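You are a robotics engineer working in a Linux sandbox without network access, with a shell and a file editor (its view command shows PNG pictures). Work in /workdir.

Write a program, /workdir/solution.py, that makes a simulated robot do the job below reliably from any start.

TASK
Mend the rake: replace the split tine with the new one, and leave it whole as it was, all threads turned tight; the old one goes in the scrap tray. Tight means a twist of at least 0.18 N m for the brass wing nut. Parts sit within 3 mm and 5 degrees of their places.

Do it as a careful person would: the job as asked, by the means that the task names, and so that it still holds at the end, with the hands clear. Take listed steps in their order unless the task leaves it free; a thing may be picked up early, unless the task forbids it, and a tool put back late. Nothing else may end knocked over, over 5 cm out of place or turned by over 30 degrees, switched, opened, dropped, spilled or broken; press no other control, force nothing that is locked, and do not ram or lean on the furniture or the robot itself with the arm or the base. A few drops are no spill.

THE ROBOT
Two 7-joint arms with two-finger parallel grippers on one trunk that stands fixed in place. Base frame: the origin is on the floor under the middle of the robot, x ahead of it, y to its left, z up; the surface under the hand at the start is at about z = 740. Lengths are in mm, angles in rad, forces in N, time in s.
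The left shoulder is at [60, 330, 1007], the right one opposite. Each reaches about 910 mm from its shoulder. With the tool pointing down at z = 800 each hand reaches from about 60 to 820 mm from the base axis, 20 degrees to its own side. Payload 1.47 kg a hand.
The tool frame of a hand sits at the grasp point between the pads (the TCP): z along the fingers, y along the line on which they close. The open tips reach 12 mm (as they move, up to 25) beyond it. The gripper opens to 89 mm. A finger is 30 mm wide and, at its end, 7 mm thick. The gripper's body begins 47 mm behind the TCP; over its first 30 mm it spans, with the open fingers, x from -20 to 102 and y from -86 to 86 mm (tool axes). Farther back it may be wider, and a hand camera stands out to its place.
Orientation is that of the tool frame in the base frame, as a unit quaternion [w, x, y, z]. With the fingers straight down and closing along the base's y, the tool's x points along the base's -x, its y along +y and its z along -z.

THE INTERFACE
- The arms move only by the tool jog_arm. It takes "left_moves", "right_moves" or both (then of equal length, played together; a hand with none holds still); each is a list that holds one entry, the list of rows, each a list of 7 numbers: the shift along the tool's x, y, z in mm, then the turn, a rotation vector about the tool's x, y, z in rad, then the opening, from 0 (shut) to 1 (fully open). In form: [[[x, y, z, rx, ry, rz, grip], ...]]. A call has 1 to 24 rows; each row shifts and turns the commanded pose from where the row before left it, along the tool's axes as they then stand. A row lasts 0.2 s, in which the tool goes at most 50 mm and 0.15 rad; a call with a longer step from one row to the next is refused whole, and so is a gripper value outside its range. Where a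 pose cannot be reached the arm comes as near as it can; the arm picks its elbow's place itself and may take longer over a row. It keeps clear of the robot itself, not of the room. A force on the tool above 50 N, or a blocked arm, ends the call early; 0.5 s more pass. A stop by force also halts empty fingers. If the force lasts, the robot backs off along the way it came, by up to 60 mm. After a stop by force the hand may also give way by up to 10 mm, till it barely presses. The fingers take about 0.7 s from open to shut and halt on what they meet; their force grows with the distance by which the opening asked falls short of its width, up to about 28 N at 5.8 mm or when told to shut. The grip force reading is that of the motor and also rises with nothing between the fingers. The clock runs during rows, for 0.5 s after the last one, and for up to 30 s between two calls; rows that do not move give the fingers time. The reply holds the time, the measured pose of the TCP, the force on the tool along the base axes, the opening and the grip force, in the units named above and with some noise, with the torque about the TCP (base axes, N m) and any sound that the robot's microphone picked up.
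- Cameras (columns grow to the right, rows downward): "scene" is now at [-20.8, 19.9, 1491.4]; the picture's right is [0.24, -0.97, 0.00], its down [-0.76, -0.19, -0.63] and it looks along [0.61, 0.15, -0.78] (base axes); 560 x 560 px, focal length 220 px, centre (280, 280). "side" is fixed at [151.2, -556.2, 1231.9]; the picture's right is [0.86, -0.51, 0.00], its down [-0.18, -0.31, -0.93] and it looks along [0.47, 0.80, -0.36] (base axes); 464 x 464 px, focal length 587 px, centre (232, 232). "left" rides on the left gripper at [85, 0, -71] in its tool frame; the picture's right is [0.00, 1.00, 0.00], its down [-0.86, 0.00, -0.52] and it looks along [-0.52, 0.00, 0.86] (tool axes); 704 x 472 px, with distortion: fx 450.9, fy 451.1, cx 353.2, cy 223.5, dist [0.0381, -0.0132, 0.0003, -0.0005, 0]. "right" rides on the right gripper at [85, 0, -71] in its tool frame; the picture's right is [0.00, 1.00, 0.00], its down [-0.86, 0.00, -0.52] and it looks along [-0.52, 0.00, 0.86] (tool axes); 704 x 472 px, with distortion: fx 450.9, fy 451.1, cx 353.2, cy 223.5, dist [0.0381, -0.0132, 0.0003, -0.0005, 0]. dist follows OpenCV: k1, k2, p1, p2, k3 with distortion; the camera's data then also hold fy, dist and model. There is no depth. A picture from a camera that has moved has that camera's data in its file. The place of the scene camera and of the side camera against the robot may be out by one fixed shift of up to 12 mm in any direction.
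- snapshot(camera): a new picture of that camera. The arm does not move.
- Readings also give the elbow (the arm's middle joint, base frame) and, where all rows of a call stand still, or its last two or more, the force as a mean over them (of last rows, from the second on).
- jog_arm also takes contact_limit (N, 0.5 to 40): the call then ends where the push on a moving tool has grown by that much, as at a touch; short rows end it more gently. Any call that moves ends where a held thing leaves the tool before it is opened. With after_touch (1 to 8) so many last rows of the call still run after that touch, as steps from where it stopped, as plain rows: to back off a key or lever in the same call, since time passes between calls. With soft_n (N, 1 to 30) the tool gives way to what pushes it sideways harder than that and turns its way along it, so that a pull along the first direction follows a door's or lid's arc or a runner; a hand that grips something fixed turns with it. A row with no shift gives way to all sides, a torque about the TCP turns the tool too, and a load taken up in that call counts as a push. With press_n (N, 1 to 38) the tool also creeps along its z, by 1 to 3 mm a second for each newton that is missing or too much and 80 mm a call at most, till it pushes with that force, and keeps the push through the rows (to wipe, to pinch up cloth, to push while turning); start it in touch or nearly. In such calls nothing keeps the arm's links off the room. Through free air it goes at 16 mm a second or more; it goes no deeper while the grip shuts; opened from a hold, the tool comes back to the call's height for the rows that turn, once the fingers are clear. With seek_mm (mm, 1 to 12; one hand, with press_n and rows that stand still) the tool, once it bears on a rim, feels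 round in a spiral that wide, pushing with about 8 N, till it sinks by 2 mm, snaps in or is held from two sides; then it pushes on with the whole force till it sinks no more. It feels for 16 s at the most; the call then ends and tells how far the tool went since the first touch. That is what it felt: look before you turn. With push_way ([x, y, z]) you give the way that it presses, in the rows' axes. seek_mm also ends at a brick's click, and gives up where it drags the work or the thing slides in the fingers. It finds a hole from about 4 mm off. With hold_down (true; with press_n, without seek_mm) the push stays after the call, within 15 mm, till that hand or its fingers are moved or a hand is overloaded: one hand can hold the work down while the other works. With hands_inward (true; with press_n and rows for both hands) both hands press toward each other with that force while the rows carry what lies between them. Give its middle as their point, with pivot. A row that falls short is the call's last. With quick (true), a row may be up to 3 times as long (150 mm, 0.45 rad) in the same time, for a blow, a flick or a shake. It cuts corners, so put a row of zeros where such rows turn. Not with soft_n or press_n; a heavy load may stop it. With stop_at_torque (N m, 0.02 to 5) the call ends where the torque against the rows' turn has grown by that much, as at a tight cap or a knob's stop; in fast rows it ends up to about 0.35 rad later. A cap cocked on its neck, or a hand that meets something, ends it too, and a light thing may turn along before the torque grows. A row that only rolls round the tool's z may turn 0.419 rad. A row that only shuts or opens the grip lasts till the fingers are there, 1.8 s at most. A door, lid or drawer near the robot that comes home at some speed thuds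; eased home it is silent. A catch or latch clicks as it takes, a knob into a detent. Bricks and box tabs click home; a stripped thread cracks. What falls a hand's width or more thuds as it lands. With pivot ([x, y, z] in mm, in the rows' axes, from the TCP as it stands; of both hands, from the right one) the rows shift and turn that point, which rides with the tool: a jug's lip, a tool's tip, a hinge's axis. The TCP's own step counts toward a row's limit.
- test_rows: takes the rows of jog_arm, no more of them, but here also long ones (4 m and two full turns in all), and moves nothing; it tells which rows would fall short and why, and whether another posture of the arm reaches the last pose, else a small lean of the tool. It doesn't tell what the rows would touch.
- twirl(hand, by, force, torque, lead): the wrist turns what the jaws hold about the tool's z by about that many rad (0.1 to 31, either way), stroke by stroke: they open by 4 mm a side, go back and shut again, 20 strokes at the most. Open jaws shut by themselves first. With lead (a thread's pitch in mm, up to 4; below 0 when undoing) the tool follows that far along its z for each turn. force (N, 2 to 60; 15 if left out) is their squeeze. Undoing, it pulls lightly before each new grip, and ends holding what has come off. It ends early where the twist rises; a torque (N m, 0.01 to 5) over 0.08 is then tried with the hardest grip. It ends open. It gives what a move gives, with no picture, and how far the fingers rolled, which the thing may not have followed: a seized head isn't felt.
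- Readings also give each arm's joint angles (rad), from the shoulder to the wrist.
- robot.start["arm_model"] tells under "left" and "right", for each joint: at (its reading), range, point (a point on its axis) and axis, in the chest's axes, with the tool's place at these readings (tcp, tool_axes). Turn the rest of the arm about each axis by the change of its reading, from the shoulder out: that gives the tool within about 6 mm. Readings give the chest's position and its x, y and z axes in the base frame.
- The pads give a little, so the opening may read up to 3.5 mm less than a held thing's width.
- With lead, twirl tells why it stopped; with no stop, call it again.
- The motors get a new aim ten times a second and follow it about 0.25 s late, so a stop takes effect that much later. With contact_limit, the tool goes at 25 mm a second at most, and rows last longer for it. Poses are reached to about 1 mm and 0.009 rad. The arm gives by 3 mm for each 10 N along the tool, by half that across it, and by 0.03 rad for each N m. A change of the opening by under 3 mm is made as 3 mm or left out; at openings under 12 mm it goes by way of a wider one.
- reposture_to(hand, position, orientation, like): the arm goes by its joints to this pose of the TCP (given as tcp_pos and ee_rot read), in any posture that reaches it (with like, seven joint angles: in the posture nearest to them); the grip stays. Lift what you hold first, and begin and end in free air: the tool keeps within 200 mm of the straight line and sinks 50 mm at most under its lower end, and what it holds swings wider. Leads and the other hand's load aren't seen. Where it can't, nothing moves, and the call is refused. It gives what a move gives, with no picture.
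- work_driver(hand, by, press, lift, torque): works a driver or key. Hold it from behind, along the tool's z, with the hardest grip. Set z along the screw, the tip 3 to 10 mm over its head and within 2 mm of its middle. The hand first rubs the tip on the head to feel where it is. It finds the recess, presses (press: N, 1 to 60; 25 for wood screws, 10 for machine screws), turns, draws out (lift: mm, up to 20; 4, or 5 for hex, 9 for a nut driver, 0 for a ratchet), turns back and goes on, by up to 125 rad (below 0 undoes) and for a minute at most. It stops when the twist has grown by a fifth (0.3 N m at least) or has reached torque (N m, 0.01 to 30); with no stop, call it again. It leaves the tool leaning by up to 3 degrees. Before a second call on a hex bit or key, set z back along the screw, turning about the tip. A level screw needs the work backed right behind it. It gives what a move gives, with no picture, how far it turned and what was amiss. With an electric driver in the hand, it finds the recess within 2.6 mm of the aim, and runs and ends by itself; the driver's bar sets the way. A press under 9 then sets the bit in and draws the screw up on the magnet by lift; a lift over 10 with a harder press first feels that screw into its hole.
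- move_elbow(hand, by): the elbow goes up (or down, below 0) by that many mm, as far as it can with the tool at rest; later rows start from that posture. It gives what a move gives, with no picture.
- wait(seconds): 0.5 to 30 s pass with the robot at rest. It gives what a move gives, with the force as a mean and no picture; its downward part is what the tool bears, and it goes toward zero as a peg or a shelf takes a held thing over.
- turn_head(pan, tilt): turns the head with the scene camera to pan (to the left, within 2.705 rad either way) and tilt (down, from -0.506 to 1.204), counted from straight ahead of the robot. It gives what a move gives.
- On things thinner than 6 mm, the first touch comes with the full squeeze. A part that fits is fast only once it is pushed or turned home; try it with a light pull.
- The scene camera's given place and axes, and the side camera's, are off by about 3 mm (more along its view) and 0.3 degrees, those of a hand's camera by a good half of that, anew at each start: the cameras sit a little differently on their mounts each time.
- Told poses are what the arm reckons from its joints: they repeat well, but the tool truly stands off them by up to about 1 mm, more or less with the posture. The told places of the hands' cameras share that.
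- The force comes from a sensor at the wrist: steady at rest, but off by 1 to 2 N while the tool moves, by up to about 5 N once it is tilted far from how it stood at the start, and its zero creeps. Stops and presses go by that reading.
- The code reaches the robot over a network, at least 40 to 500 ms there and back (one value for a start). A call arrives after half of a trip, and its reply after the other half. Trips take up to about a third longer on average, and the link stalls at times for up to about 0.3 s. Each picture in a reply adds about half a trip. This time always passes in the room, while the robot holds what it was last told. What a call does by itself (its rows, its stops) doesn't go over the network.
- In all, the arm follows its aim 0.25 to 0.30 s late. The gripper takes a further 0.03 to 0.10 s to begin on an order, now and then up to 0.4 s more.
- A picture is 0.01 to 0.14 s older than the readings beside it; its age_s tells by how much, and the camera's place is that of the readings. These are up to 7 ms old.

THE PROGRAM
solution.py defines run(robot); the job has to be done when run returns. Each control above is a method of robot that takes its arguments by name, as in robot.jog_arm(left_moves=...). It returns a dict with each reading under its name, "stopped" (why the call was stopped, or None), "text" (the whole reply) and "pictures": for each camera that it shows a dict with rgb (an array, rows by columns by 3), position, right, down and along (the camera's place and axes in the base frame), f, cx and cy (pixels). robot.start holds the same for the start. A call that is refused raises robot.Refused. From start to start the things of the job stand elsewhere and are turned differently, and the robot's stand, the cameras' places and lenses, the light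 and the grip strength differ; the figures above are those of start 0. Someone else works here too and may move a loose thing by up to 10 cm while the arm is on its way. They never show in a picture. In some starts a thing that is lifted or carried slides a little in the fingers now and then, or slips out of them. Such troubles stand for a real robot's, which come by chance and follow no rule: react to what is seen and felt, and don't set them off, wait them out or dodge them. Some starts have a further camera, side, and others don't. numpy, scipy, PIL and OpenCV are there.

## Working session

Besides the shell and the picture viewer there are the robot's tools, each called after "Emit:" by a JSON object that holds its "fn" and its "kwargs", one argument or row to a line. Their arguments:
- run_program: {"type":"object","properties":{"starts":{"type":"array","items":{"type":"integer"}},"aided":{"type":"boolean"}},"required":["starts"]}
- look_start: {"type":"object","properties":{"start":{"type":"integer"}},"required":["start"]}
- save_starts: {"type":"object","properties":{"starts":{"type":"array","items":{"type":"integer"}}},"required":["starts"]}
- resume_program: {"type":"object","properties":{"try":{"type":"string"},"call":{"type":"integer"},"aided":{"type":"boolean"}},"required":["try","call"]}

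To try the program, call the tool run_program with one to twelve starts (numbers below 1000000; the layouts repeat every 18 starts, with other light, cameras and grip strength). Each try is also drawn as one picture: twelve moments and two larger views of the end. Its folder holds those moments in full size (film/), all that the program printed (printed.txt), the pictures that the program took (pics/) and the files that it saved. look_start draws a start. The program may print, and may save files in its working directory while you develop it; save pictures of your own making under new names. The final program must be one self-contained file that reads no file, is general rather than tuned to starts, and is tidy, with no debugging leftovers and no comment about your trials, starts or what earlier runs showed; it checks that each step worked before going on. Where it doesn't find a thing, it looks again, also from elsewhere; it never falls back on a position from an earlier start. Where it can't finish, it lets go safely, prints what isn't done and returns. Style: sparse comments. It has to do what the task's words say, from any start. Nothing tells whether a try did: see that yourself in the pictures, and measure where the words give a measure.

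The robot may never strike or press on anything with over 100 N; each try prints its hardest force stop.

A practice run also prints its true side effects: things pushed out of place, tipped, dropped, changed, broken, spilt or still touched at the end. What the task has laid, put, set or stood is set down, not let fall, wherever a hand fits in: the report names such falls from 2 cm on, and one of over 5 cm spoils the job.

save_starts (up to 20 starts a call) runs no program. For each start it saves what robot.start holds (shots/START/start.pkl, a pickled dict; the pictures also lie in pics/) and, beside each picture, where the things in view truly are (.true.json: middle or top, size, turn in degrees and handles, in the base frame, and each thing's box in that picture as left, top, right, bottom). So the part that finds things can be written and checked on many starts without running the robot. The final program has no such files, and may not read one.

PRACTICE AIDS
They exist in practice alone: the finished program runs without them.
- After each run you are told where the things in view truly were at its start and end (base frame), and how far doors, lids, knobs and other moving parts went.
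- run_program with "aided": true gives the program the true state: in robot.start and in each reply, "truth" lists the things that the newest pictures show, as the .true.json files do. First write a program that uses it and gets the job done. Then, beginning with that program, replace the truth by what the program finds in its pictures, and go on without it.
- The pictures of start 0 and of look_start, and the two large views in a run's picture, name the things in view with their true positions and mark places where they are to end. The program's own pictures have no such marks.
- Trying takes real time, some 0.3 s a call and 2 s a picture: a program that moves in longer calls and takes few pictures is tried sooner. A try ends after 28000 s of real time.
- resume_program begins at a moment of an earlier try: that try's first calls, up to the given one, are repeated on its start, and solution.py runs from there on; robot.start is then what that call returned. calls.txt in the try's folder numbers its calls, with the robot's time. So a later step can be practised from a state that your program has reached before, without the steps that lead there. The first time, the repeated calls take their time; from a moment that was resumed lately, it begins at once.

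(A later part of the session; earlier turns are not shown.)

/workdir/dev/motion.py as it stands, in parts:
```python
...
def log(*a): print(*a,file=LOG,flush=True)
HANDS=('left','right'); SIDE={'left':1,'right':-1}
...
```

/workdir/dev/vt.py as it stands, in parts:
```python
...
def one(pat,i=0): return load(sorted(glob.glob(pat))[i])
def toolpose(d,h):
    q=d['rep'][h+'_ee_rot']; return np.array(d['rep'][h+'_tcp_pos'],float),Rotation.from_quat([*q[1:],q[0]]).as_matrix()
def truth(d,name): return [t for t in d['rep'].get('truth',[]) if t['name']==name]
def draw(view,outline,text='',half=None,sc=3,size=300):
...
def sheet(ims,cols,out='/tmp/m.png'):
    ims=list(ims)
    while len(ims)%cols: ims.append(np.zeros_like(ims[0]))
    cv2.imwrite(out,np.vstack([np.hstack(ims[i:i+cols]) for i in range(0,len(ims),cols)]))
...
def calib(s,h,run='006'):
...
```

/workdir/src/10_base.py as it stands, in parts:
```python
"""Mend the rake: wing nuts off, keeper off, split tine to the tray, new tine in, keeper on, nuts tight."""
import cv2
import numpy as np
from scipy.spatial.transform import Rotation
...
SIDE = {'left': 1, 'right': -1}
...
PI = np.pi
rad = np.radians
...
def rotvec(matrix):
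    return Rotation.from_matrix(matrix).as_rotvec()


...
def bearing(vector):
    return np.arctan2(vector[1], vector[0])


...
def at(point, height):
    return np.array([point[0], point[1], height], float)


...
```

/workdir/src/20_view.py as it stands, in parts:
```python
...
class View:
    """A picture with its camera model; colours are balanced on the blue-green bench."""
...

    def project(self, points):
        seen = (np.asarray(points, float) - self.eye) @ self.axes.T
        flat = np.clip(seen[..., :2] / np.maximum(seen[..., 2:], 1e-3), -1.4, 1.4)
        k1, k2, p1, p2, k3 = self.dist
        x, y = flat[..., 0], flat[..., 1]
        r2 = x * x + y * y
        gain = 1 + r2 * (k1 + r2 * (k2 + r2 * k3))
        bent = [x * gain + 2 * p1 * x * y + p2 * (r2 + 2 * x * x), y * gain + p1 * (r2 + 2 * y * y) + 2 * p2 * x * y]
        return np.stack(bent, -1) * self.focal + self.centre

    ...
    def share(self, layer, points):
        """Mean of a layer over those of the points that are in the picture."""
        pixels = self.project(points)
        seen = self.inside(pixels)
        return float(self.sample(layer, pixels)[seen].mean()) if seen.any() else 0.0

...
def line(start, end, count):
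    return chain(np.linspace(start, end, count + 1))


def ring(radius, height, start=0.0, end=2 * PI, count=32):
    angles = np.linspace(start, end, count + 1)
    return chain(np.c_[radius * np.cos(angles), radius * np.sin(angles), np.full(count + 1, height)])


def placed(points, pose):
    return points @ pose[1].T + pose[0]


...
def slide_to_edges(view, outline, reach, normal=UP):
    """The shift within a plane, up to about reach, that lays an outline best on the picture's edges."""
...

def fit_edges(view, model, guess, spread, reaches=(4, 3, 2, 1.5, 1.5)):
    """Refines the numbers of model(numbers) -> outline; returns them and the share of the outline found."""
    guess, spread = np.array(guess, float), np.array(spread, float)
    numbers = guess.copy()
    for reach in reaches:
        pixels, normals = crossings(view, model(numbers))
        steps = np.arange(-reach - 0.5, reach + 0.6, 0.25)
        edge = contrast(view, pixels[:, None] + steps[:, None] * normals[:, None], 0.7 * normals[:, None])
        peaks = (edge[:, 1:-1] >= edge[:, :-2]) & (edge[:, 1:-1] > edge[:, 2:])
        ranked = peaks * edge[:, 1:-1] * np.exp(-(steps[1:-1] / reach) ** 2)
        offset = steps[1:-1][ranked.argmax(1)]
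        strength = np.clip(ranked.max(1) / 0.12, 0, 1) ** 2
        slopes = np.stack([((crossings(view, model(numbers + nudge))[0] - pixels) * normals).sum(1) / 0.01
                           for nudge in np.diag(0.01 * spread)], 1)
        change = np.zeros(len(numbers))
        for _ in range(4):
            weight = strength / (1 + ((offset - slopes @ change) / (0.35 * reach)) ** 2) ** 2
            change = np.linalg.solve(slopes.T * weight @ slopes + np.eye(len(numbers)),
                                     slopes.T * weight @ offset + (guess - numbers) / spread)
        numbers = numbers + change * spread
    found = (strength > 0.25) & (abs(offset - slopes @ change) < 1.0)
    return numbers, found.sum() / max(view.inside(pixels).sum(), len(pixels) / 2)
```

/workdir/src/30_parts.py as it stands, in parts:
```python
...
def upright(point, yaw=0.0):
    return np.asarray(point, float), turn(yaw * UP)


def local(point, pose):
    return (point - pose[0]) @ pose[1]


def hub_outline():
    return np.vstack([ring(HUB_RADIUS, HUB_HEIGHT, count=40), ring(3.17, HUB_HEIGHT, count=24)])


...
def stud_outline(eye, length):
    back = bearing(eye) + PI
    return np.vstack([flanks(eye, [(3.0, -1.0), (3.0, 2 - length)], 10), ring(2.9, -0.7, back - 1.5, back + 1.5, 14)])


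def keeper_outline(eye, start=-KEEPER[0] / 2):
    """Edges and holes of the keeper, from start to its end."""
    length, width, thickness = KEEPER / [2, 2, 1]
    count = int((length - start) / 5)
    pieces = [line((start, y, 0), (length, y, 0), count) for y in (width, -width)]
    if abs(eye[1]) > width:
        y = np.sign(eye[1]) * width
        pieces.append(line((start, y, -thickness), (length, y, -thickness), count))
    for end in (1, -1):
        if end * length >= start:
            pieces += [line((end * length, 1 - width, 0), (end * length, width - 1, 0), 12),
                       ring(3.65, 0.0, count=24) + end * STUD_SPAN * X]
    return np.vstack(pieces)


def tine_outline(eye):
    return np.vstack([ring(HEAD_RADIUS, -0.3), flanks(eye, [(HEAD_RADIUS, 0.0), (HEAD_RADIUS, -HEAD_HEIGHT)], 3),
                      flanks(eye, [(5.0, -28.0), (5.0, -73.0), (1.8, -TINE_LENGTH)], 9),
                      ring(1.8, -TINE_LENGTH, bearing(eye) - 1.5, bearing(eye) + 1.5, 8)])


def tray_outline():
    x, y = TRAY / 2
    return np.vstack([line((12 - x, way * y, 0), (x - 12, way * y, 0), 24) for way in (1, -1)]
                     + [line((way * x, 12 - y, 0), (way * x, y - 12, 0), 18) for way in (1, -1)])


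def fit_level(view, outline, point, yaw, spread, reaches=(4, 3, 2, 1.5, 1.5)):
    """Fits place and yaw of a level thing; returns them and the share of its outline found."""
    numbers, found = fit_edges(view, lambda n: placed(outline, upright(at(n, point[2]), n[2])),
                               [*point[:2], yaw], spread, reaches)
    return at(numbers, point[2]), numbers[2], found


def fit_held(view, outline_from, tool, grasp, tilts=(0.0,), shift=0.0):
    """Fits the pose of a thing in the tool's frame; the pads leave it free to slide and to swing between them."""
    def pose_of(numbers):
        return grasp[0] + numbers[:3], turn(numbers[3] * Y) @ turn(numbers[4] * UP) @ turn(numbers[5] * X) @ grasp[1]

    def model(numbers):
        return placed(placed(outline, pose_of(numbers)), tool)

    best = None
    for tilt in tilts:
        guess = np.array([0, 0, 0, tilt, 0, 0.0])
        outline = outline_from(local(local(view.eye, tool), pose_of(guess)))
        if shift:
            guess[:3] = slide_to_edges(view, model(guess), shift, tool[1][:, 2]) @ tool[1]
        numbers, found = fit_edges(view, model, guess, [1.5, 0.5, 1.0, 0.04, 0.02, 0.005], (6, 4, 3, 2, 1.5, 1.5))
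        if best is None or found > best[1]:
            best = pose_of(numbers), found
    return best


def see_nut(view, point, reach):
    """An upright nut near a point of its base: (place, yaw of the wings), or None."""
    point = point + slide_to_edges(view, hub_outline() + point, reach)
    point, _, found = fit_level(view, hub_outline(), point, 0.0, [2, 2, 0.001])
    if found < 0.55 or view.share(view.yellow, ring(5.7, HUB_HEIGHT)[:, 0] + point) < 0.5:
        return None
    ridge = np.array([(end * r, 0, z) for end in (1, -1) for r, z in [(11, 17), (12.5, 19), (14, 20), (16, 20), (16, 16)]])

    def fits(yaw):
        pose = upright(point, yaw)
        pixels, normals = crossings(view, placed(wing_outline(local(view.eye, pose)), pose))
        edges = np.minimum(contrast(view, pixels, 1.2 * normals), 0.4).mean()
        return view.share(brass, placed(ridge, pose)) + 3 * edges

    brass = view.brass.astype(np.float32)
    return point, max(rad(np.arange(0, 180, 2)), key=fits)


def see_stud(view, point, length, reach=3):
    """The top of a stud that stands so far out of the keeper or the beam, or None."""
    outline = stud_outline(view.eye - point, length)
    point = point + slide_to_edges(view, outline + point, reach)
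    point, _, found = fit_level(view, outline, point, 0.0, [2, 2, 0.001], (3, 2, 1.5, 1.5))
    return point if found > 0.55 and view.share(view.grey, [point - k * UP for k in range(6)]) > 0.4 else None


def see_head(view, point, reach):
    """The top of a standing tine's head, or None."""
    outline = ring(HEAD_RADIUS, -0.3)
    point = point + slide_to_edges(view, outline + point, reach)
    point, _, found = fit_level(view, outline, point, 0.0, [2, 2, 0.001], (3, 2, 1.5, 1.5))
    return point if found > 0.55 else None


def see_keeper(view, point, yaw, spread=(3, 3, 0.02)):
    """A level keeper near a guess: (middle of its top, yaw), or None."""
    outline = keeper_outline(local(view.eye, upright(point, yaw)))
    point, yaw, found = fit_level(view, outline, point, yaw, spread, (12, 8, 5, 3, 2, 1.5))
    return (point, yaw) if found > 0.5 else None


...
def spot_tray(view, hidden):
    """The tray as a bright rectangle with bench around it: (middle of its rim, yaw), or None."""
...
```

View /tmp/m.png

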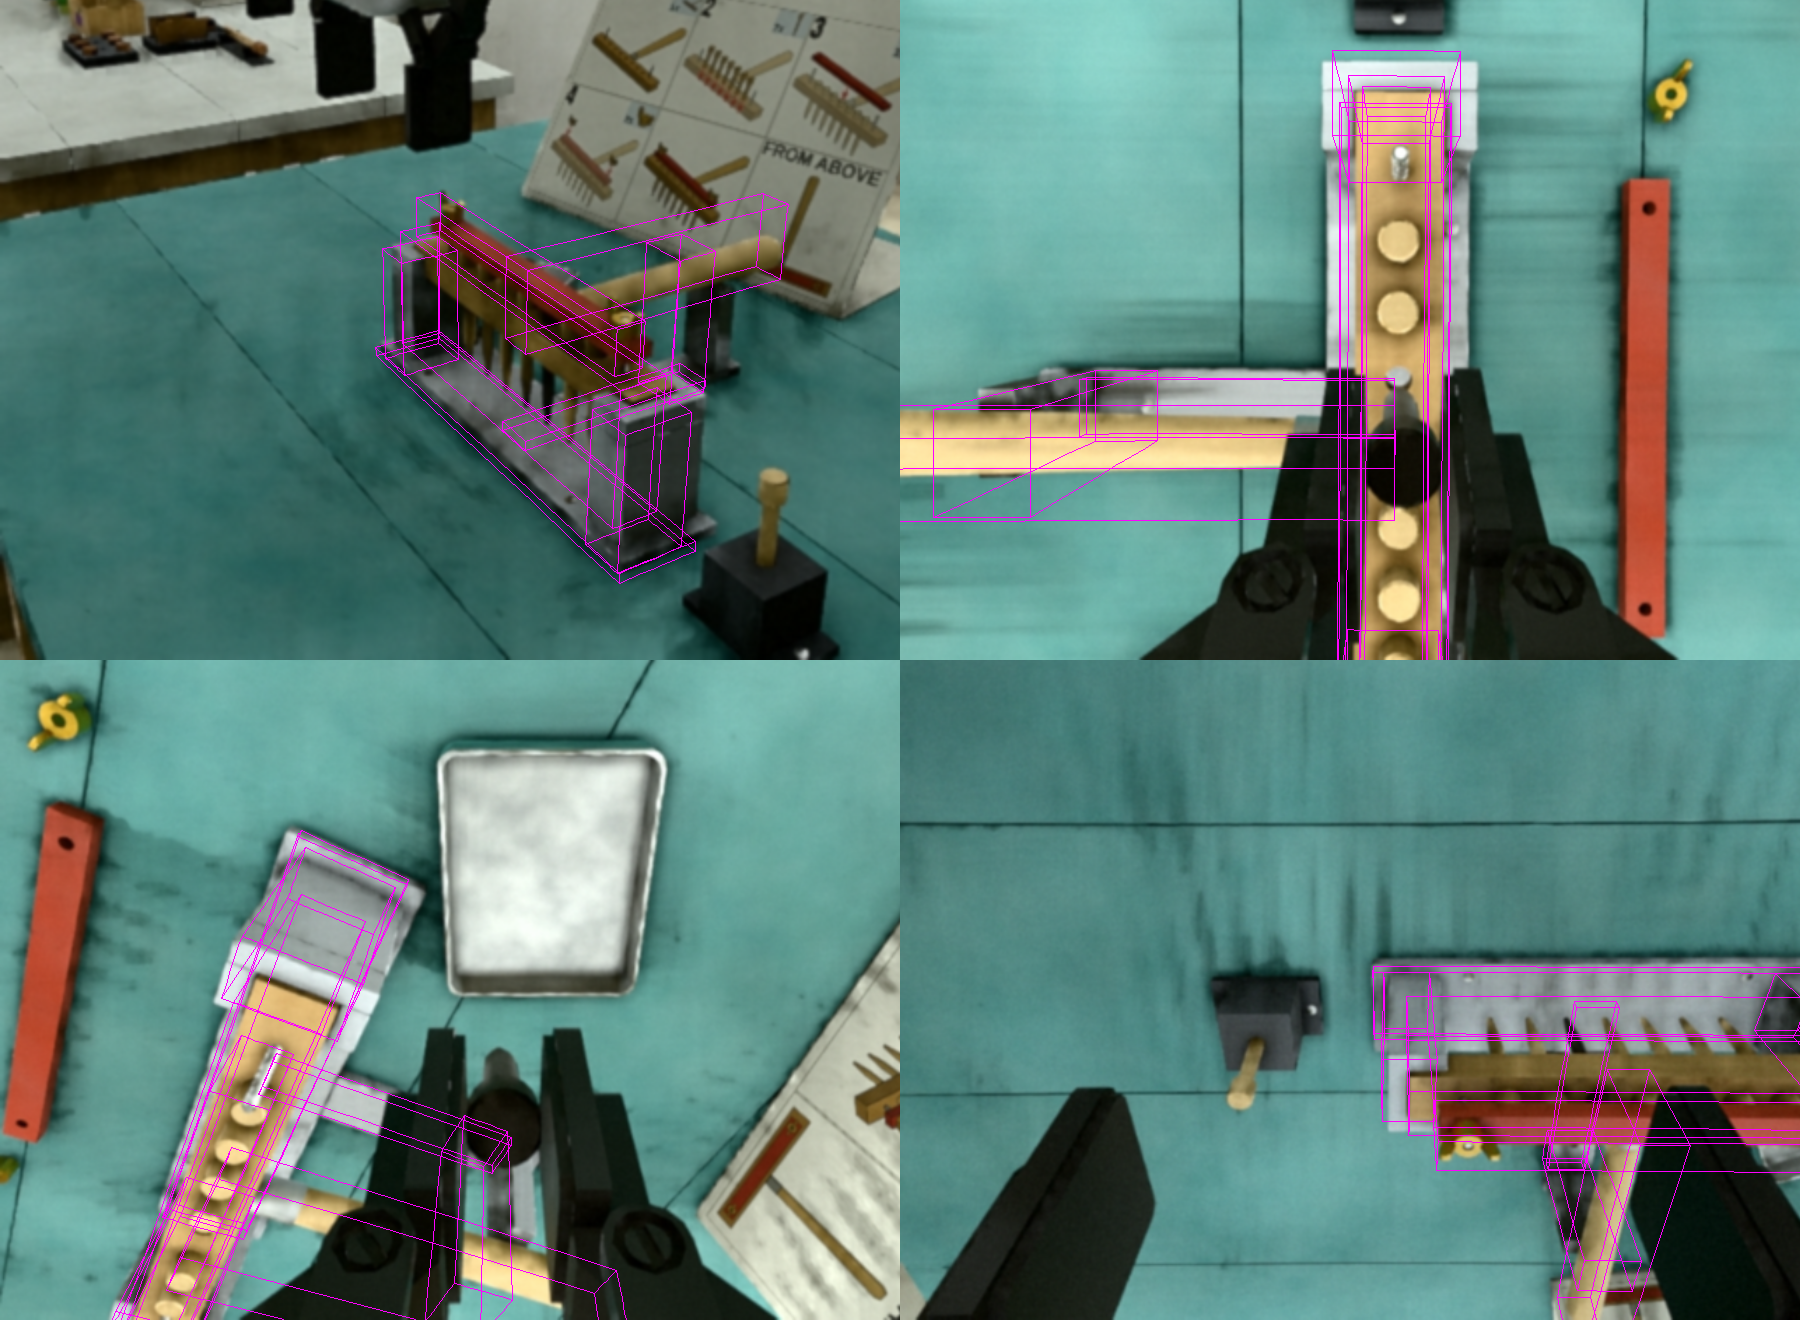

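```bash
cd /workdir; cat > /tmp/t2.py <<'E'
exec(open('dev/vt.py').read())
for s in (0,2,5,12):
 for h in HANDS:
  for n in ('nut270','nut90','nutlow'):
    d=one(f'runs/006_start{s}/*_{n}_{h}.pkl'); v=View(d['pic']); g=at(toolpose(d,h)[0],874)
    sh=slide_to_edges(v,hub_outline()+g,8); p,_,q=fit_level(v,hub_outline(),g+sh,0,[2,2,.001])
    print(s,h,n,sh,p-g,round(q,2),v.share(v.yellow,ring(5.7,HUB_HEIGHT)[:,0]+p))
E
python3 /tmp/t2.py
```

```text
0 left nut270 [2.8  1.92 0.  ] [2.66 1.95 0.  ] 0.86 1.0
0 left nut90 [-0.94 -2.71  0.  ] [-1.17 -2.9   0.  ] 0.69 1.0
0 left nutlow [-0.75 -3.14  0.  ] [-1.06 -3.41  0.  ] 0.48 1.0
0 right nut270 [-0.32 -2.36  0.  ] [-0.57 -2.23  0.  ] 0.88 1.0
0 right nut90 [ 0.61 -0.39  0.  ] [ 0.51 -0.48  0.  ] 0.86 1.0
0 right nutlow [0.26 1.08 0.  ] [0.31 0.87 0.  ] 0.83 1.0
2 left nut270 [-0.3   1.93  0.  ] [-0.43  2.23  0.  ] 0.91 1.0
2 left nut90 [ 1.24 -1.56  0.  ] [ 1.41 -1.79  0.  ] 0.88 1.0
2 left nutlow [ 1.3  -1.06  0.  ] [ 1.37 -1.36  0.  ] 0.89 1.0
2 right nut270 [-0.94 -0.39  0.  ] [-0.73 -0.26  0.  ] 0.92 1.0
2 right nut90 [-0.3   0.39  0.  ] [-0.4   0.23  0.  ] 0.89 1.0
2 right nutlow [0.   0.71 0.  ] [0.01 0.7  0.  ] 0.86 1.0
5 left nut270 [ 1.25 -0.78  0.  ] [ 1.24 -0.9   0.  ] 0.91 1.0
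5 left nut90 [-0.94 -0.    0.  ] [-1.16 -0.31  0.  ] 0.89 1.0
5 left nutlow [-0.76 -0.35  0.  ] [-0.77 -0.35  0.  ] 0.92 1.0
5 right nut270 [ 0.31 -0.39  0.  ] [ 0.05 -0.48  0.  ] 0.94 1.0
5 right nut90 [ 1.56 -2.71  0.  ] [ 1.59 -2.74  0.  ] 0.92 1.0
5 right nutlow [ 1.8  -3.15  0.  ] [ 1.86 -3.43  0.  ] 0.88 1.0
12 left nut270 [-0.31 -0.78  0.  ] [-0.34 -0.51  0.  ] 0.86 1.0
12 left nut90 [ 1.57 -0.39  0.  ] [ 1.44 -0.85  0.  ] 0.88 1.0
12 left nutlow [ 1.79 -1.06  0.  ] [ 1.75 -0.87  0.  ] 0.88 1.0
12 right nut270 [ 1.28 -2.35  0.  ] [ 1.26 -2.49  0.  ] 0.91 1.0
12 right nut90 [-2.23  2.36  0.  ] [-2.23  2.38  0.  ] 0.92 1.0
12 right nutlow [-1.85  2.5   0.  ] [-1.93  2.49  0.  ] 0.84 1.0
```

```bash
cd /workdir; python3 - <<'E'
p='/workdir/src/30_parts.py'; s=open(p).read()
old=s[s.index('def fit_level'):s.index('def fit_held')]
new='''def fit_level(view, outline, point, yaw, spread, reaches):
    """Fits place and yaw of a level thing; returns them and the share of its outline found."""
    numbers, found = fit_edges(view, lambda n: placed(outline, upright(at(n, point[2]), n[2])),
                               [*point[:2], yaw], spread, reaches)
    return at(numbers, point[2]), numbers[2], found


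def fit_round(view, outline, point, reach):
    """Finds a round thing within reach of a point; returns its place and the share of its outline found."""
    point = point + slide_to_edges(view, outline + point, reach)
    numbers, found = fit_edges(view, lambda n: outline * [n[2], n[2], 1] + at(n, point[2]), [*point[:2], 1], [2, 2, 0.015])
    return at(numbers, point[2]), found * (abs(numbers[2] - 1) < 0.1)


'''
s=s.replace(old,new)
s=s.replace('''    point = point + slide_to_edges(view, hub_outline() + point, reach)
    point, _, found = fit_level(view, hub_outline(), point, 0.0, [2, 2, 0.001])
''','''    point, found = fit_round(view, hub_outline(), point, reach)
''')
s=s.replace('''    outline = stud_outline(view.eye - point, length)
    point = point + slide_to_edges(view, outline + point, reach)
    point, _, found = fit_level(view, outline, point, 0.0, [2, 2, 0.001], (3, 2, 1.5, 1.5))
''','''    point, found = fit_round(view, stud_outline(view.eye - point, length), point, reach)
''')
s=s.replace('''    outline = ring(HEAD_RADIUS, -0.3)
    point = point + slide_to_edges(view, outline + point, reach)
    point, _, found = fit_level(view, outline, point, 0.0, [2, 2, 0.001], (3, 2, 1.5, 1.5))
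''','''    point, found = fit_round(view, ring(HEAD_RADIUS, -0.3), point, reach)
''')
open(p,'w').write(s)
p='/workdir/src/20_view.py'; s=open(p).read(); s=s.replace('reaches=(4, 3, 2, 1.5, 1.5)','reaches=(3, 2, 1.5, 1.5)'); open(p,'w').write(s)
E
rm /tmp/m.png; python3 /tmp/t.py
```

```text
(no output)
```

View /tmp/m.png

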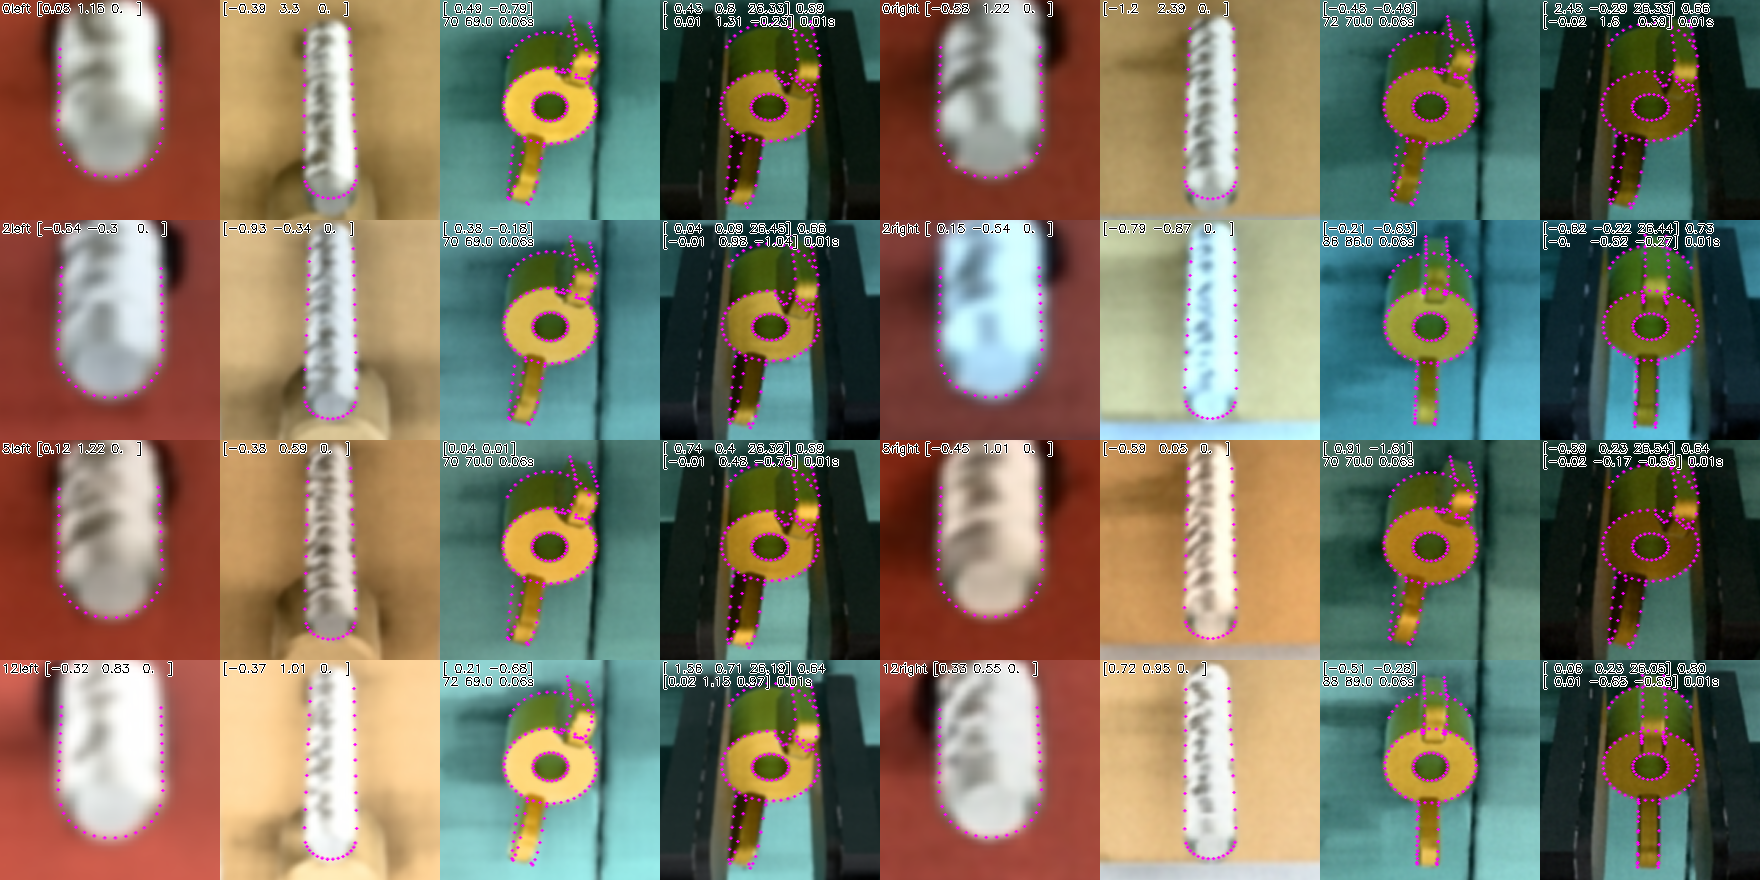

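```bash
cd /workdir; python3 - <<'E'
p='/workdir/src/20_view.py'; s=open(p).read()
s=s.replace('''    def project(self, points):''','''    def hues(self):
        """The same view without shading."""
        other = copy.copy(self)
        other.image = 100 * (self.image + 15) / (self.image.mean(2, keepdims=True) + 15)
        return other

    def project(self, points):''')
open(p,'w').write(s)
p='/workdir/src/10_base.py'; s=open(p).read(); s=s.replace('import cv2\n','import copy\n\nimport cv2\n'); open(p,'w').write(s)
p='/workdir/src/30_parts.py'; s=open(p).read()
s=s.replace("fit_round(view, stud_outline(view.eye - point, length), point, reach)","fit_round(view.hues(), stud_outline(view.eye - point, length), point, reach)")
open(p,'w').write(s)
E
cat > /tmp/t.py <<'E'
exec(open('dev/vt.py').read())
ims=[]; dg=np.degrees
for s in (0,2,5,12):
  R=f'runs/006_start{s}/'; C={h:calib(s,h) for h in HANDS}
  for h in HANDS:
    n,e=C[h]; o=[]
    for nm,L in (('stud',12),('barestud',38.5)):
        d=one(R+f'*_{nm}_{h}.pkl'); v=View(d['pic'],e); p=at(n,886); r,q=fit_round(v.hues(),stud_outline(v.eye-p,L),p,3); o+=[(r-p)[:2],round(q,2),see_stud(v,p,L) is not None]
    print(s,h,*o)
  k='left' if glob.glob(R+'*keeperabove_left*') else 'right'; n,e=C[k]; sd=SIDE[k]
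  d=one(R+'*keeperabove*'); v=View(d['pic'],e); c=at(n,874)-112*sd*Y
  st=see_stud(v,at(n,886),12); r=see_keeper(v,c,sd*PI/2); print('   steep stud',st-at(n,886),'keeper',r[0]-c,dg(r[1]))
  ims.append(draw(v,placed(keeper_outline(local(v.eye,upright(*r))),upright(*r)),size=290))
  for nm in ('keeperref','keeperup','keeperheld','keeperover'):
    d=one(R+f'*{nm}*'); v=View(d['pic'],e); tool=toolpose(d,k); g=(np.array([-55,0,14.]),np.diag([1.,-1,-1]))
    ol=lambda eye: keeper_outline(eye,0)
    g2,q=fit_held(v,ol,tool,g); w=lambda p: placed(placed(p,g2),tool)
    print('   ',nm,'hole',placed(112*X,g2),'rot',dg(rotvec(g2[1]@g[1].T)),round(q,2),'world',w(112*X)-at(n,874))
    if nm in('keeperup','keeperheld'): ims.append(draw(v,w(ol(local(local(v.eye,tool),g2))),size=290))
  d=one(R+'*keeperparked*',1); v=View(d['pic'],e); t=truth(d,'keeper strip'); r=see_keeper(v,at(t[0]['centre'],752),rad(t[0]['yaw'])); print('   parked',r,t[0]['centre'])
  d=one(R+'*tray_left*'); v=View(d['pic'],C['left'][1]); t0=time.time(); r=spot_tray(v,np.zeros(v.light.shape,bool)); t0=time.time()-t0; t=truth(d,'scrap tray')[0]
  print('   tray',r[0]-t['centre'],dg(r[1]),t['yaw']%180,round(t0,2)); ims.append(draw(v,placed(tray_outline(),upright(*r)),size=290))
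  for nm,h,lean,off in (('oldup','left',30,(6,13)),('newup','right',20,(9,13))):
    d=one(R+f'*{nm}*'); v=View(d['pic'],C[h][1]); tool=toolpose(d,h); a=rad(lean)
    up=np.array([np.sin(a),0,-np.cos(a)]); fw=np.array([np.cos(a),0,np.sin(a)])
    g=(np.array([-15,0,25.])+off[0]*fw+off[1]*up,np.c_[fw,-Y,up])
    t0=time.time(); g2,q=fit_held(v,tine_outline,tool,g,rad(np.arange(-24,25,4)),3); t0=time.time()-t0
    print('   ',nm,g2[0]-g[0],dg(rotvec(g2[1]@g[1].T)),round(q,2),round(t0,2))
    ims.append(draw(v,placed(placed(tine_outline(local(local(v.eye,tool),g2)),g2),tool),size=290))
sheet(ims,6)
E
rm /tmp/m.png; python3 /tmp/t.py
```

```text
0 left [0.26 0.99] 0.68 True [-0.34  1.16] 0.97 True
0 right [-0.36  0.99] 0.65 True [-1.12  0.87] 0.79 True
   steep stud [0.16 0.79 0.  ] keeper [ 0.19 -0.36  0.  ] 90.29274616490352
    keeperref hole [56.87  0.61 14.9 ] rot [-0.   -0.49  0.07] 0.55 world [ 0.38  0.93 -1.1 ]
    keeperup hole [56.93  0.07 15.18] rot [ 0.01 -0.73  0.02] 0.66 world [ 0.11  0.81 28.7 ]
    keeperheld hole [56.74  0.7  14.42] rot [-0.   -0.31 -0.08] 0.59 world [-139.5     1.11 -113.55]
    keeperover hole [57.2   0.57 13.23] rot [0.   0.33 0.41] 0.26 world [-0.6   0.13 16.66]
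   parked (array([431.06,  79.49, 752.  ]), np.float64(-1.570542542526836)) [431.0, 81.0, 746.0]
   tray [ 0.5  -0.28 13.  ] 116.35356360153457 116.0 0.35
    oldup [-0.61 -0.18 -0.04] [0.03 0.93 0.31] 0.57 0.12
    newup [-2.96 -0.44  0.39] [-0.1   1.72 -0.49] 0.72 0.12
2 left [-0.77 -0.66] 0.68 True [-0.89 -0.45] 0.94 True
2 right [ 0.27 -0.97] 0.47 False [-0.86 -0.74] 0.29 False
   steep stud [-0.13 -0.96  0.  ] keeper [ 0.2  -0.08  0.  ] -89.76125576839868
    keeperref hole [56.15  0.38 14.85] rot [ 0.01 -0.35  0.19] 0.7 world [-0.24  0.06 -0.71]
    keeperup hole [56.63  0.68 15.33] rot [-0.01 -0.57  0.29] 0.76 world [-0.43  0.07 28.01]
    keeperheld hole [56.9   0.09 12.86] rot [-0.    0.44  0.01] 0.7 world [-140.75    0.12 -111.91]
    keeperover hole [56.63  0.15 13.18] rot [0.   0.26 0.04] 0.62 world [ 0.76 -0.98 17.2 ]
   parked (array([529.3 , -69.05, 752.  ]), np.float64(-1.5689532140501357)) [530.0, -70.0, 746.0]
   tray [ 0.01  1.77 13.  ] 72.63148855786086 73.0 0.34
    oldup [ 1.   -0.09  0.2 ] [-0.01  1.01 -0.01] 0.61 0.13
    newup [-0.66 -0.2  -0.01] [ 0.25 19.09  0.67] 0.63 0.12
5 left [0.4  0.97] 0.62 True [-0.33  0.91] 0.94 True
5 right [-0.25  0.79] 0.71 True [-0.61  0.21] 0.97 True
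   steep stud [-0.26  1.15  0.  ] keeper [0.22 0.64 0.  ] 89.93359394216078
    keeperref hole [56.66  0.59 13.94] rot [-0.01  0.02 -0.07] 0.64 world [-0.25  0.48 -0.  ]
    keeperup hole [56.66  0.5  14.23] rot [ 0.   -0.27  0.05] 0.67 world [-0.35  0.18 28.71]
    keeperheld hole [56.98  0.49 13.49] rot [-0.    0.19 -0.06] 0.73 world [-140.45   -0.   -112.95]
    keeperover hole [56.91  0.57 13.5 ] rot [-0.    0.24  0.18] 0.27 world [ 0.36  1.71 16.16]
   parked (array([592.66, -24.05, 752.  ]), np.float64(-1.578532200344865)) [592.0, -24.0, 746.0]
   tray [ 0.01  0.78 13.  ] 79.99698150901165 80.0 0.33
    oldup [-0.42 -0.15  0.05] [0.   1.07 0.1 ] 0.71 0.12
    newup [ 2.55  1.05 -0.08] [-0.07 -2.57 -0.46] 0.66 0.12
12 left [-0.01  0.5 ] 0.59 True [-0.42  0.72] 0.97 True
12 right [0.52 0.3 ] 0.68 True [0.74 1.1 ] 0.85 TrueTraceback (most recent call last):
  File "/tmp/t.py", line 12, in <module>
    st=see_stud(v,at(n,886),12); r=see_keeper(v,c,sd*PI/2); print('   steep stud',st-at(n,886),'keeper',r[0]-c,dg(r[1]))
                                                                                  ~~^~~~~~~~~~
TypeError: unsupported operand type(s) for -: 'NoneType' and 'float'
```

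View /tmp/m.png

```text
The path /tmp/m.png does not exist. Please provide a valid path.
```

```bash
cd /workdir; cat > /tmp/t2.py <<'E'
exec(open('dev/vt.py').read())
ims=[]; dg=np.degrees
for s in (0,2,5,12):
  R=f'runs/006_start{s}/'
  k='left' if glob.glob(R+'*keeperabove_left*') else 'right'; n,e=calib(s,k); sd=SIDE[k]
  for nm,z in (('keeperabove',874),('keeperopen',874),('keeperparked',752)):
    d=one(R+f'*{nm}*'); v=View(d['pic'],e); c=at(n,z)-112*sd*Y-(140*X if z<800 else 0)
    def m(x):
        o=np.vstack([line((0,y*x[3],0),(x[4],y*x[3],0),30) for y in (1,-1)]+[line((x[4],-10,0),(x[4],10,0),12),ring(x[5],0,count=24)+112*X])
        return placed(o,upright(at(x,z),x[2]))
    x,q=fit_edges(v,m,[*c[:2],sd*PI/2,11,128,3.65],[2,2,.02,1,1,1],(8,5,3,2,1.5)); print(s,nm,x[:2]-c[:2],dg(x[2]).round(2),x[3:],round(q,2))
  for nm in ('keeperup','keeperover'):
    d=one(R+f'*{nm}*'); v=View(d['pic'],e); tool=toolpose(d,k); g=(np.array([-55,0,14.]),np.diag([1.,-1,-1]))
    ol=lambda eye: keeper_outline(eye,0)
    g2,q=fit_held(v,ol,tool,g); w=lambda p: placed(placed(p,g2),tool)
    ims.append(draw(v,w(ol(local(local(v.eye,tool),g2))),f'{s} {nm} {q:.2f}',size=440))
sheet(ims,4)
E
python3 /tmp/t2.py
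```

```text
0 keeperabove [ 0.18 -0.53] 90.25 [ 10.88 129.56   3.82] 0.84
0 keeperopen [ 0.43 -0.12] 90.23 [ 10.76 129.2    3.3 ] 0.81
0 keeperparked [ 0.63 -0.3 ] 89.96 [ 10.98 128.05   3.72] 1.0
2 keeperabove [0.17 0.83] -89.73 [ 10.95 128.91   3.94] 0.86
2 keeperopen [0.34 0.63] -89.75 [ 10.92 128.74   3.97] 0.84
2 keeperparked [-0.37  0.85] -89.92 [ 11.15 129.29   3.81] 0.95
5 keeperabove [ 0.22 -0.34] 89.9 [ 10.97 128.95   3.9 ] 0.88
5 keeperopen [0.32 0.24] 89.9 [ 10.93 128.27   3.56] 0.83
5 keeperparked [ 0.47 -0.41] 90.09 [ 11.08 129.36   3.83] 0.97
12 keeperabove [-1.42  0.94] -89.58 [ 11.08 128.67   4.  ] 0.91
12 keeperopen [-1.03 -0.36] -89.7 [ 11.08 127.67   3.39] 0.86
12 keeperparked [-1.23  0.12] -89.62 [ 11.19 128.45   3.86] 0.95
```

View /tmp/m.png

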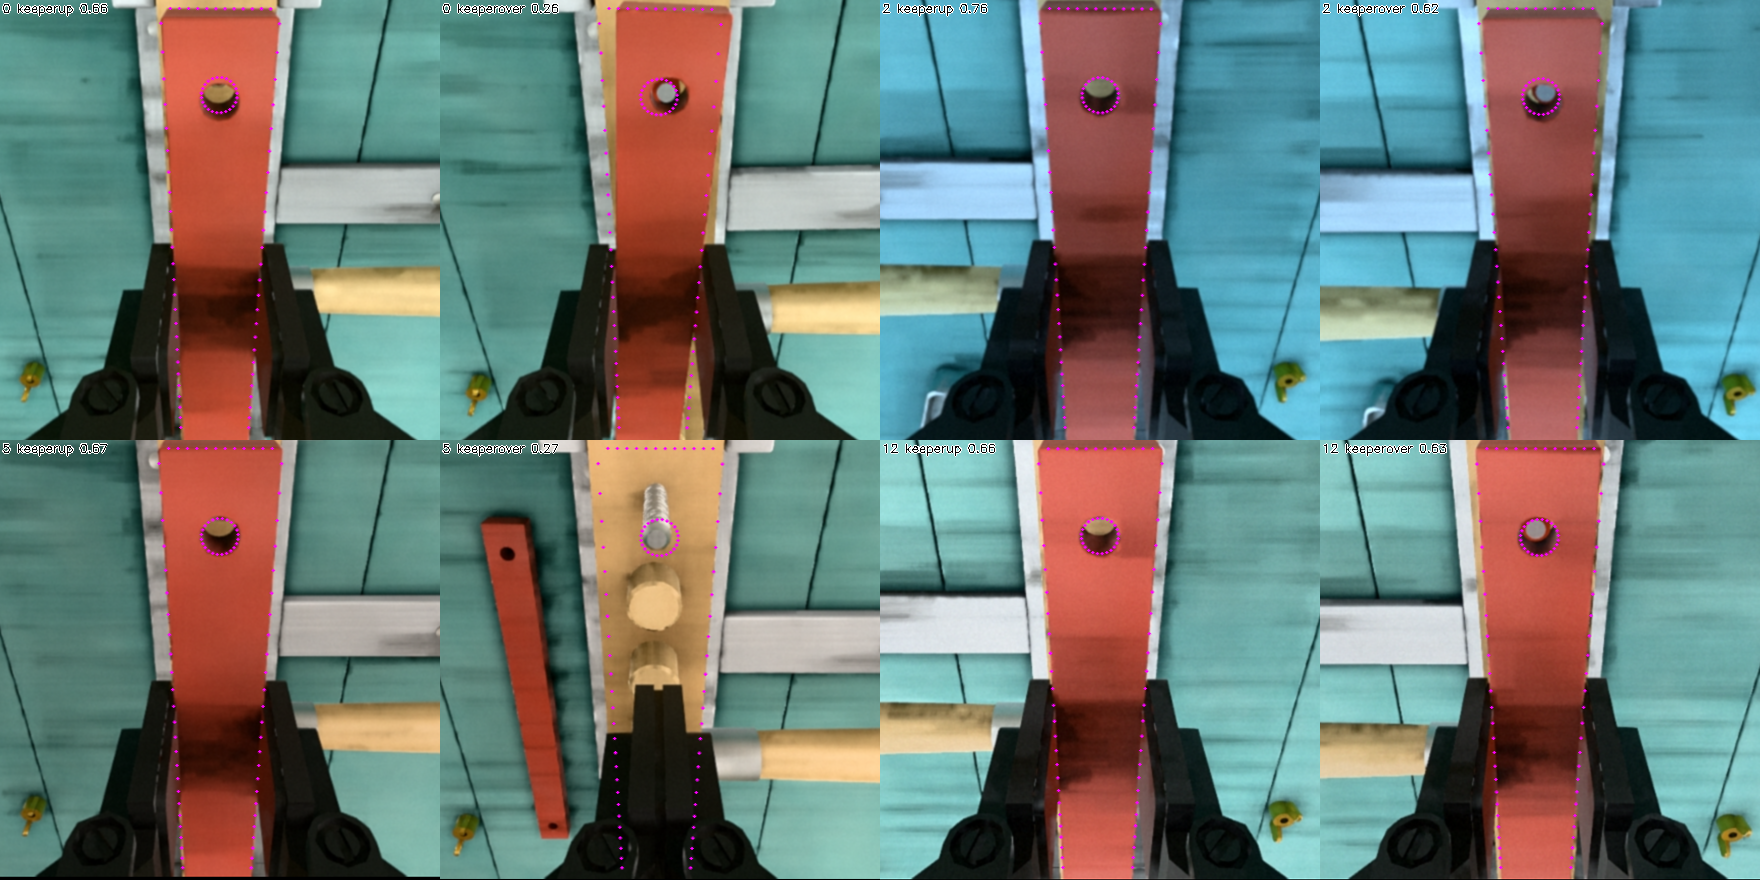

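```bash
cd /workdir; python3 - <<'E'
p='/workdir/src/30_parts.py'; s=open(p).read()
old=s[s.index('def keeper_outline'):s.index('def tine_outline')]
new='''def keeper_outline(eye, start=-KEEPER[0] / 2):
    """Edges and holes of the keeper, from start to its end."""
    length, width, thickness = KEEPER / [2, 2, 1]
    pieces = []
    for way in (1, -1):
        for z in (0, -thickness)[:1 + int(way * eye[1] > width)]:
            pieces.append(line((start, way * width, z), (length, way * width, z), int((length - start) / 5)))
        if way * length < start:
            continue
        for z in (0, -thickness)[:1 + int(way * eye[0] > length)]:
            pieces.append(line((way * length, 1 - width, z), (way * length, width - 1, z), 8))
        hole = way * STUD_SPAN * X
        pieces.append(ring(3.8, 0.0, count=32) + hole)
        skew, back = thickness * norm((eye - hole)[:2]) / eye[2] / 7.6, bearing(hole - eye)
        if skew < 0.8:
            pieces.append(ring(3.8, -thickness, back - np.arccos(skew), back + np.arccos(skew), 8) + hole)
    return np.vstack(pieces)


'''
s=s.replace(old,new); open(p,'w').write(s)
p='/workdir/src/20_view.py'; s=open(p).read()
s=s.replace('''        other.image = 100 * (self.image + 15) / (self.image.mean(2, keepdims=True) + 15)''','''        other.image = 100 + 200 * (np.log(self.image + 15) - np.log(self.image + 15).mean(2, keepdims=True))''')
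open(p,'w').write(s)
E
sed -i 's/g2,q=fit_held(v,ol,tool,g); w/g2,q=fit_held(v,ol,tool,g,shift=3); w/; s/st=see_stud(v,at(n,886),12); r=see_keeper(v,c,sd\*PI\/2);/st=see_stud(v,at(n,886),12); r=fit_level(v,keeper_outline(local(v.eye,upright(c,sd*PI\/2))),c,sd*PI\/2,(3,3,.02),(12,8,5,3,2,1.5)); print(r[2]); r=r[:2];/' /tmp/t.py; rm /tmp/m.png; python3 /tmp/t.py
```

```text
0 left [0.14 0.99] 0.74 True [-0.37  1.06] 0.94 True
0 right [-0.36  1.  ] 0.68 True [-1.1  0.8] 0.94 True
0.734375
   steep stud [0.16 0.81 0.  ] keeper [ 0.2  -0.18  0.  ] 90.33019912351247
    keeperref hole [55.31  0.56 15.03] rot [ 0.   -0.11 -0.08] 0.64 world [ 0.32 -0.63 -1.23]
    keeperup hole [55.4   0.08 15.18] rot [ 0.01 -0.38 -0.08] 0.79 world [ 0.13 -0.72 28.7 ]
    keeperheld hole [55.18  0.67 14.61] rot [-0.03 -0.25 -0.16] 0.84 world [-139.53   -0.45 -113.74]
    keeperover hole [56.7   2.82 15.63] rot [-0.01 -0.75 -0.11] 0.42 world [ 1.62 -0.45 14.23]
   parked (array([431.06,  79.48, 752.  ]), np.float64(-1.5706932913985208)) [431.0, 81.0, 746.0]
   tray [ 0.5  -0.28 13.  ] 116.35356360153457 116.0 0.31
    oldup [-0.61 -0.18 -0.04] [0.03 0.93 0.31] 0.57 0.11
    newup [-2.96 -0.44  0.39] [-0.1   1.72 -0.49] 0.72 0.11
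2 left [-0.77 -0.65] 0.71 True [-0.9  -0.44] 0.97 True
2 right [ 0.28 -0.94] 0.5 False [-0.93 -0.74] 0.41 False
0.753968253968254
   steep stud [-0.11 -0.97  0.  ] keeper [0.21 0.59 0.  ] -89.767530340155
    keeperref hole [55.91  0.42 14.29] rot [-0.01  0.12  0.21] 0.59 world [-0.27  0.3  -0.15]
    keeperup hole [56.49  0.69 15.04] rot [ 0.   -0.56  0.23] 0.69 world [-0.45  0.21 28.3 ]
    keeperheld hole [56.57  0.08 13.76] rot [ 0.02 -0.07 -0.03] 0.76 world [-140.73    0.44 -112.82]
    keeperover hole [54.56  0.47 14.84] rot [ 0.   -0.46  0.11] 0.72 world [ 0.43  1.09 15.54]
   parked (array([529.3 , -69.06, 752.  ]), np.float64(-1.5688129829338437)) [530.0, -70.0, 746.0]
   tray [ 0.01  1.77 13.  ] 72.63148855786086 73.0 0.31
    oldup [ 1.   -0.09  0.2 ] [-0.01  1.01 -0.01] 0.61 0.11
    newup [-0.66 -0.2  -0.01] [ 0.25 19.09  0.67] 0.63 0.11
5 left [0.38 1.02] 0.65 True [-0.37  0.77] 1.0 True
5 right [-0.21  0.73] 0.65 True [-0.56  0.21] 1.0 True
0.746031746031746
   steep stud [-0.24  1.16  0.  ] keeper [ 0.21 -0.15  0.  ] 89.89584993923526
    keeperref hole [56.57  0.58 14.5 ] rot [ 0.01 -0.16 -0.1 ] 0.67 world [-0.27  0.39 -0.56]
    keeperup hole [56.71  0.46 14.01] rot [ 0.    0.05 -0.08] 0.75 world [-0.39  0.23 28.93]
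    keeperheld hole [56.95  0.52 13.62] rot [ 0.01 -0.02 -0.13] 0.86 world [-140.43   -0.03 -113.08]
    keeperover hole [58.87 -0.95 12.66] rot [0.01 0.68 0.3 ] 0.31 world [-1.16  3.66 17.01]
   parked (array([592.64, -24.12, 752.  ]), np.float64(-1.5787122412143506)) [592.0, -24.0, 746.0]
   tray [ 0.01  0.78 13.  ] 79.99698150901165 80.0 0.31
    oldup [-0.42 -0.15  0.05] [0.   1.07 0.1 ] 0.71 0.11
    newup [ 2.55  1.05 -0.08] [-0.07 -2.57 -0.46] 0.66 0.11
12 left [-0.01  0.47] 0.59 True [-0.42  0.71] 1.0 True
12 right [0.45 0.32] 0.74 True [0.73 1.07] 0.91 True
0.8412698412698413
   steep stud [ 0.4  -0.26  0.  ] keeper [-1.34  0.15  0.  ] -89.62881492212377
    keeperref hole [57.46 -0.28 12.93] rot [ 0.    0.43 -0.17] 0.65 world [-0.21  0.15  1.13]
    keeperup hole [57.44 -0.11 13.39] rot [-0.    0.03 -0.23] 0.72 world [-0.47 -0.13 30.08]
    keeperheld hole [57.58 -0.32 12.58] rot [-0.01  0.15 -0.16] 0.83 world [-140.26   -0.46 -112.21]
    keeperover hole [57.08 -0.33 13.02] rot [ 0.01  0.38 -0.15] 0.62 world [ 0.22 -0.53 16.48]
   parked (array([ 428.75, -120.12,  752.  ]), np.float64(-1.5641243062714323)) [429.0, -120.0, 746.0]
   tray [ 0.76 -0.69 13.  ] 114.38060967521163 114.0 0.3
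    oldup [ 0.28 -0.15 -0.25] [-0.01  0.82  0.04] 0.55 0.11
    newup [ 0.23 -0.2  -0.6 ] [-0.05  1.18 -0.32] 0.76 0.11
```

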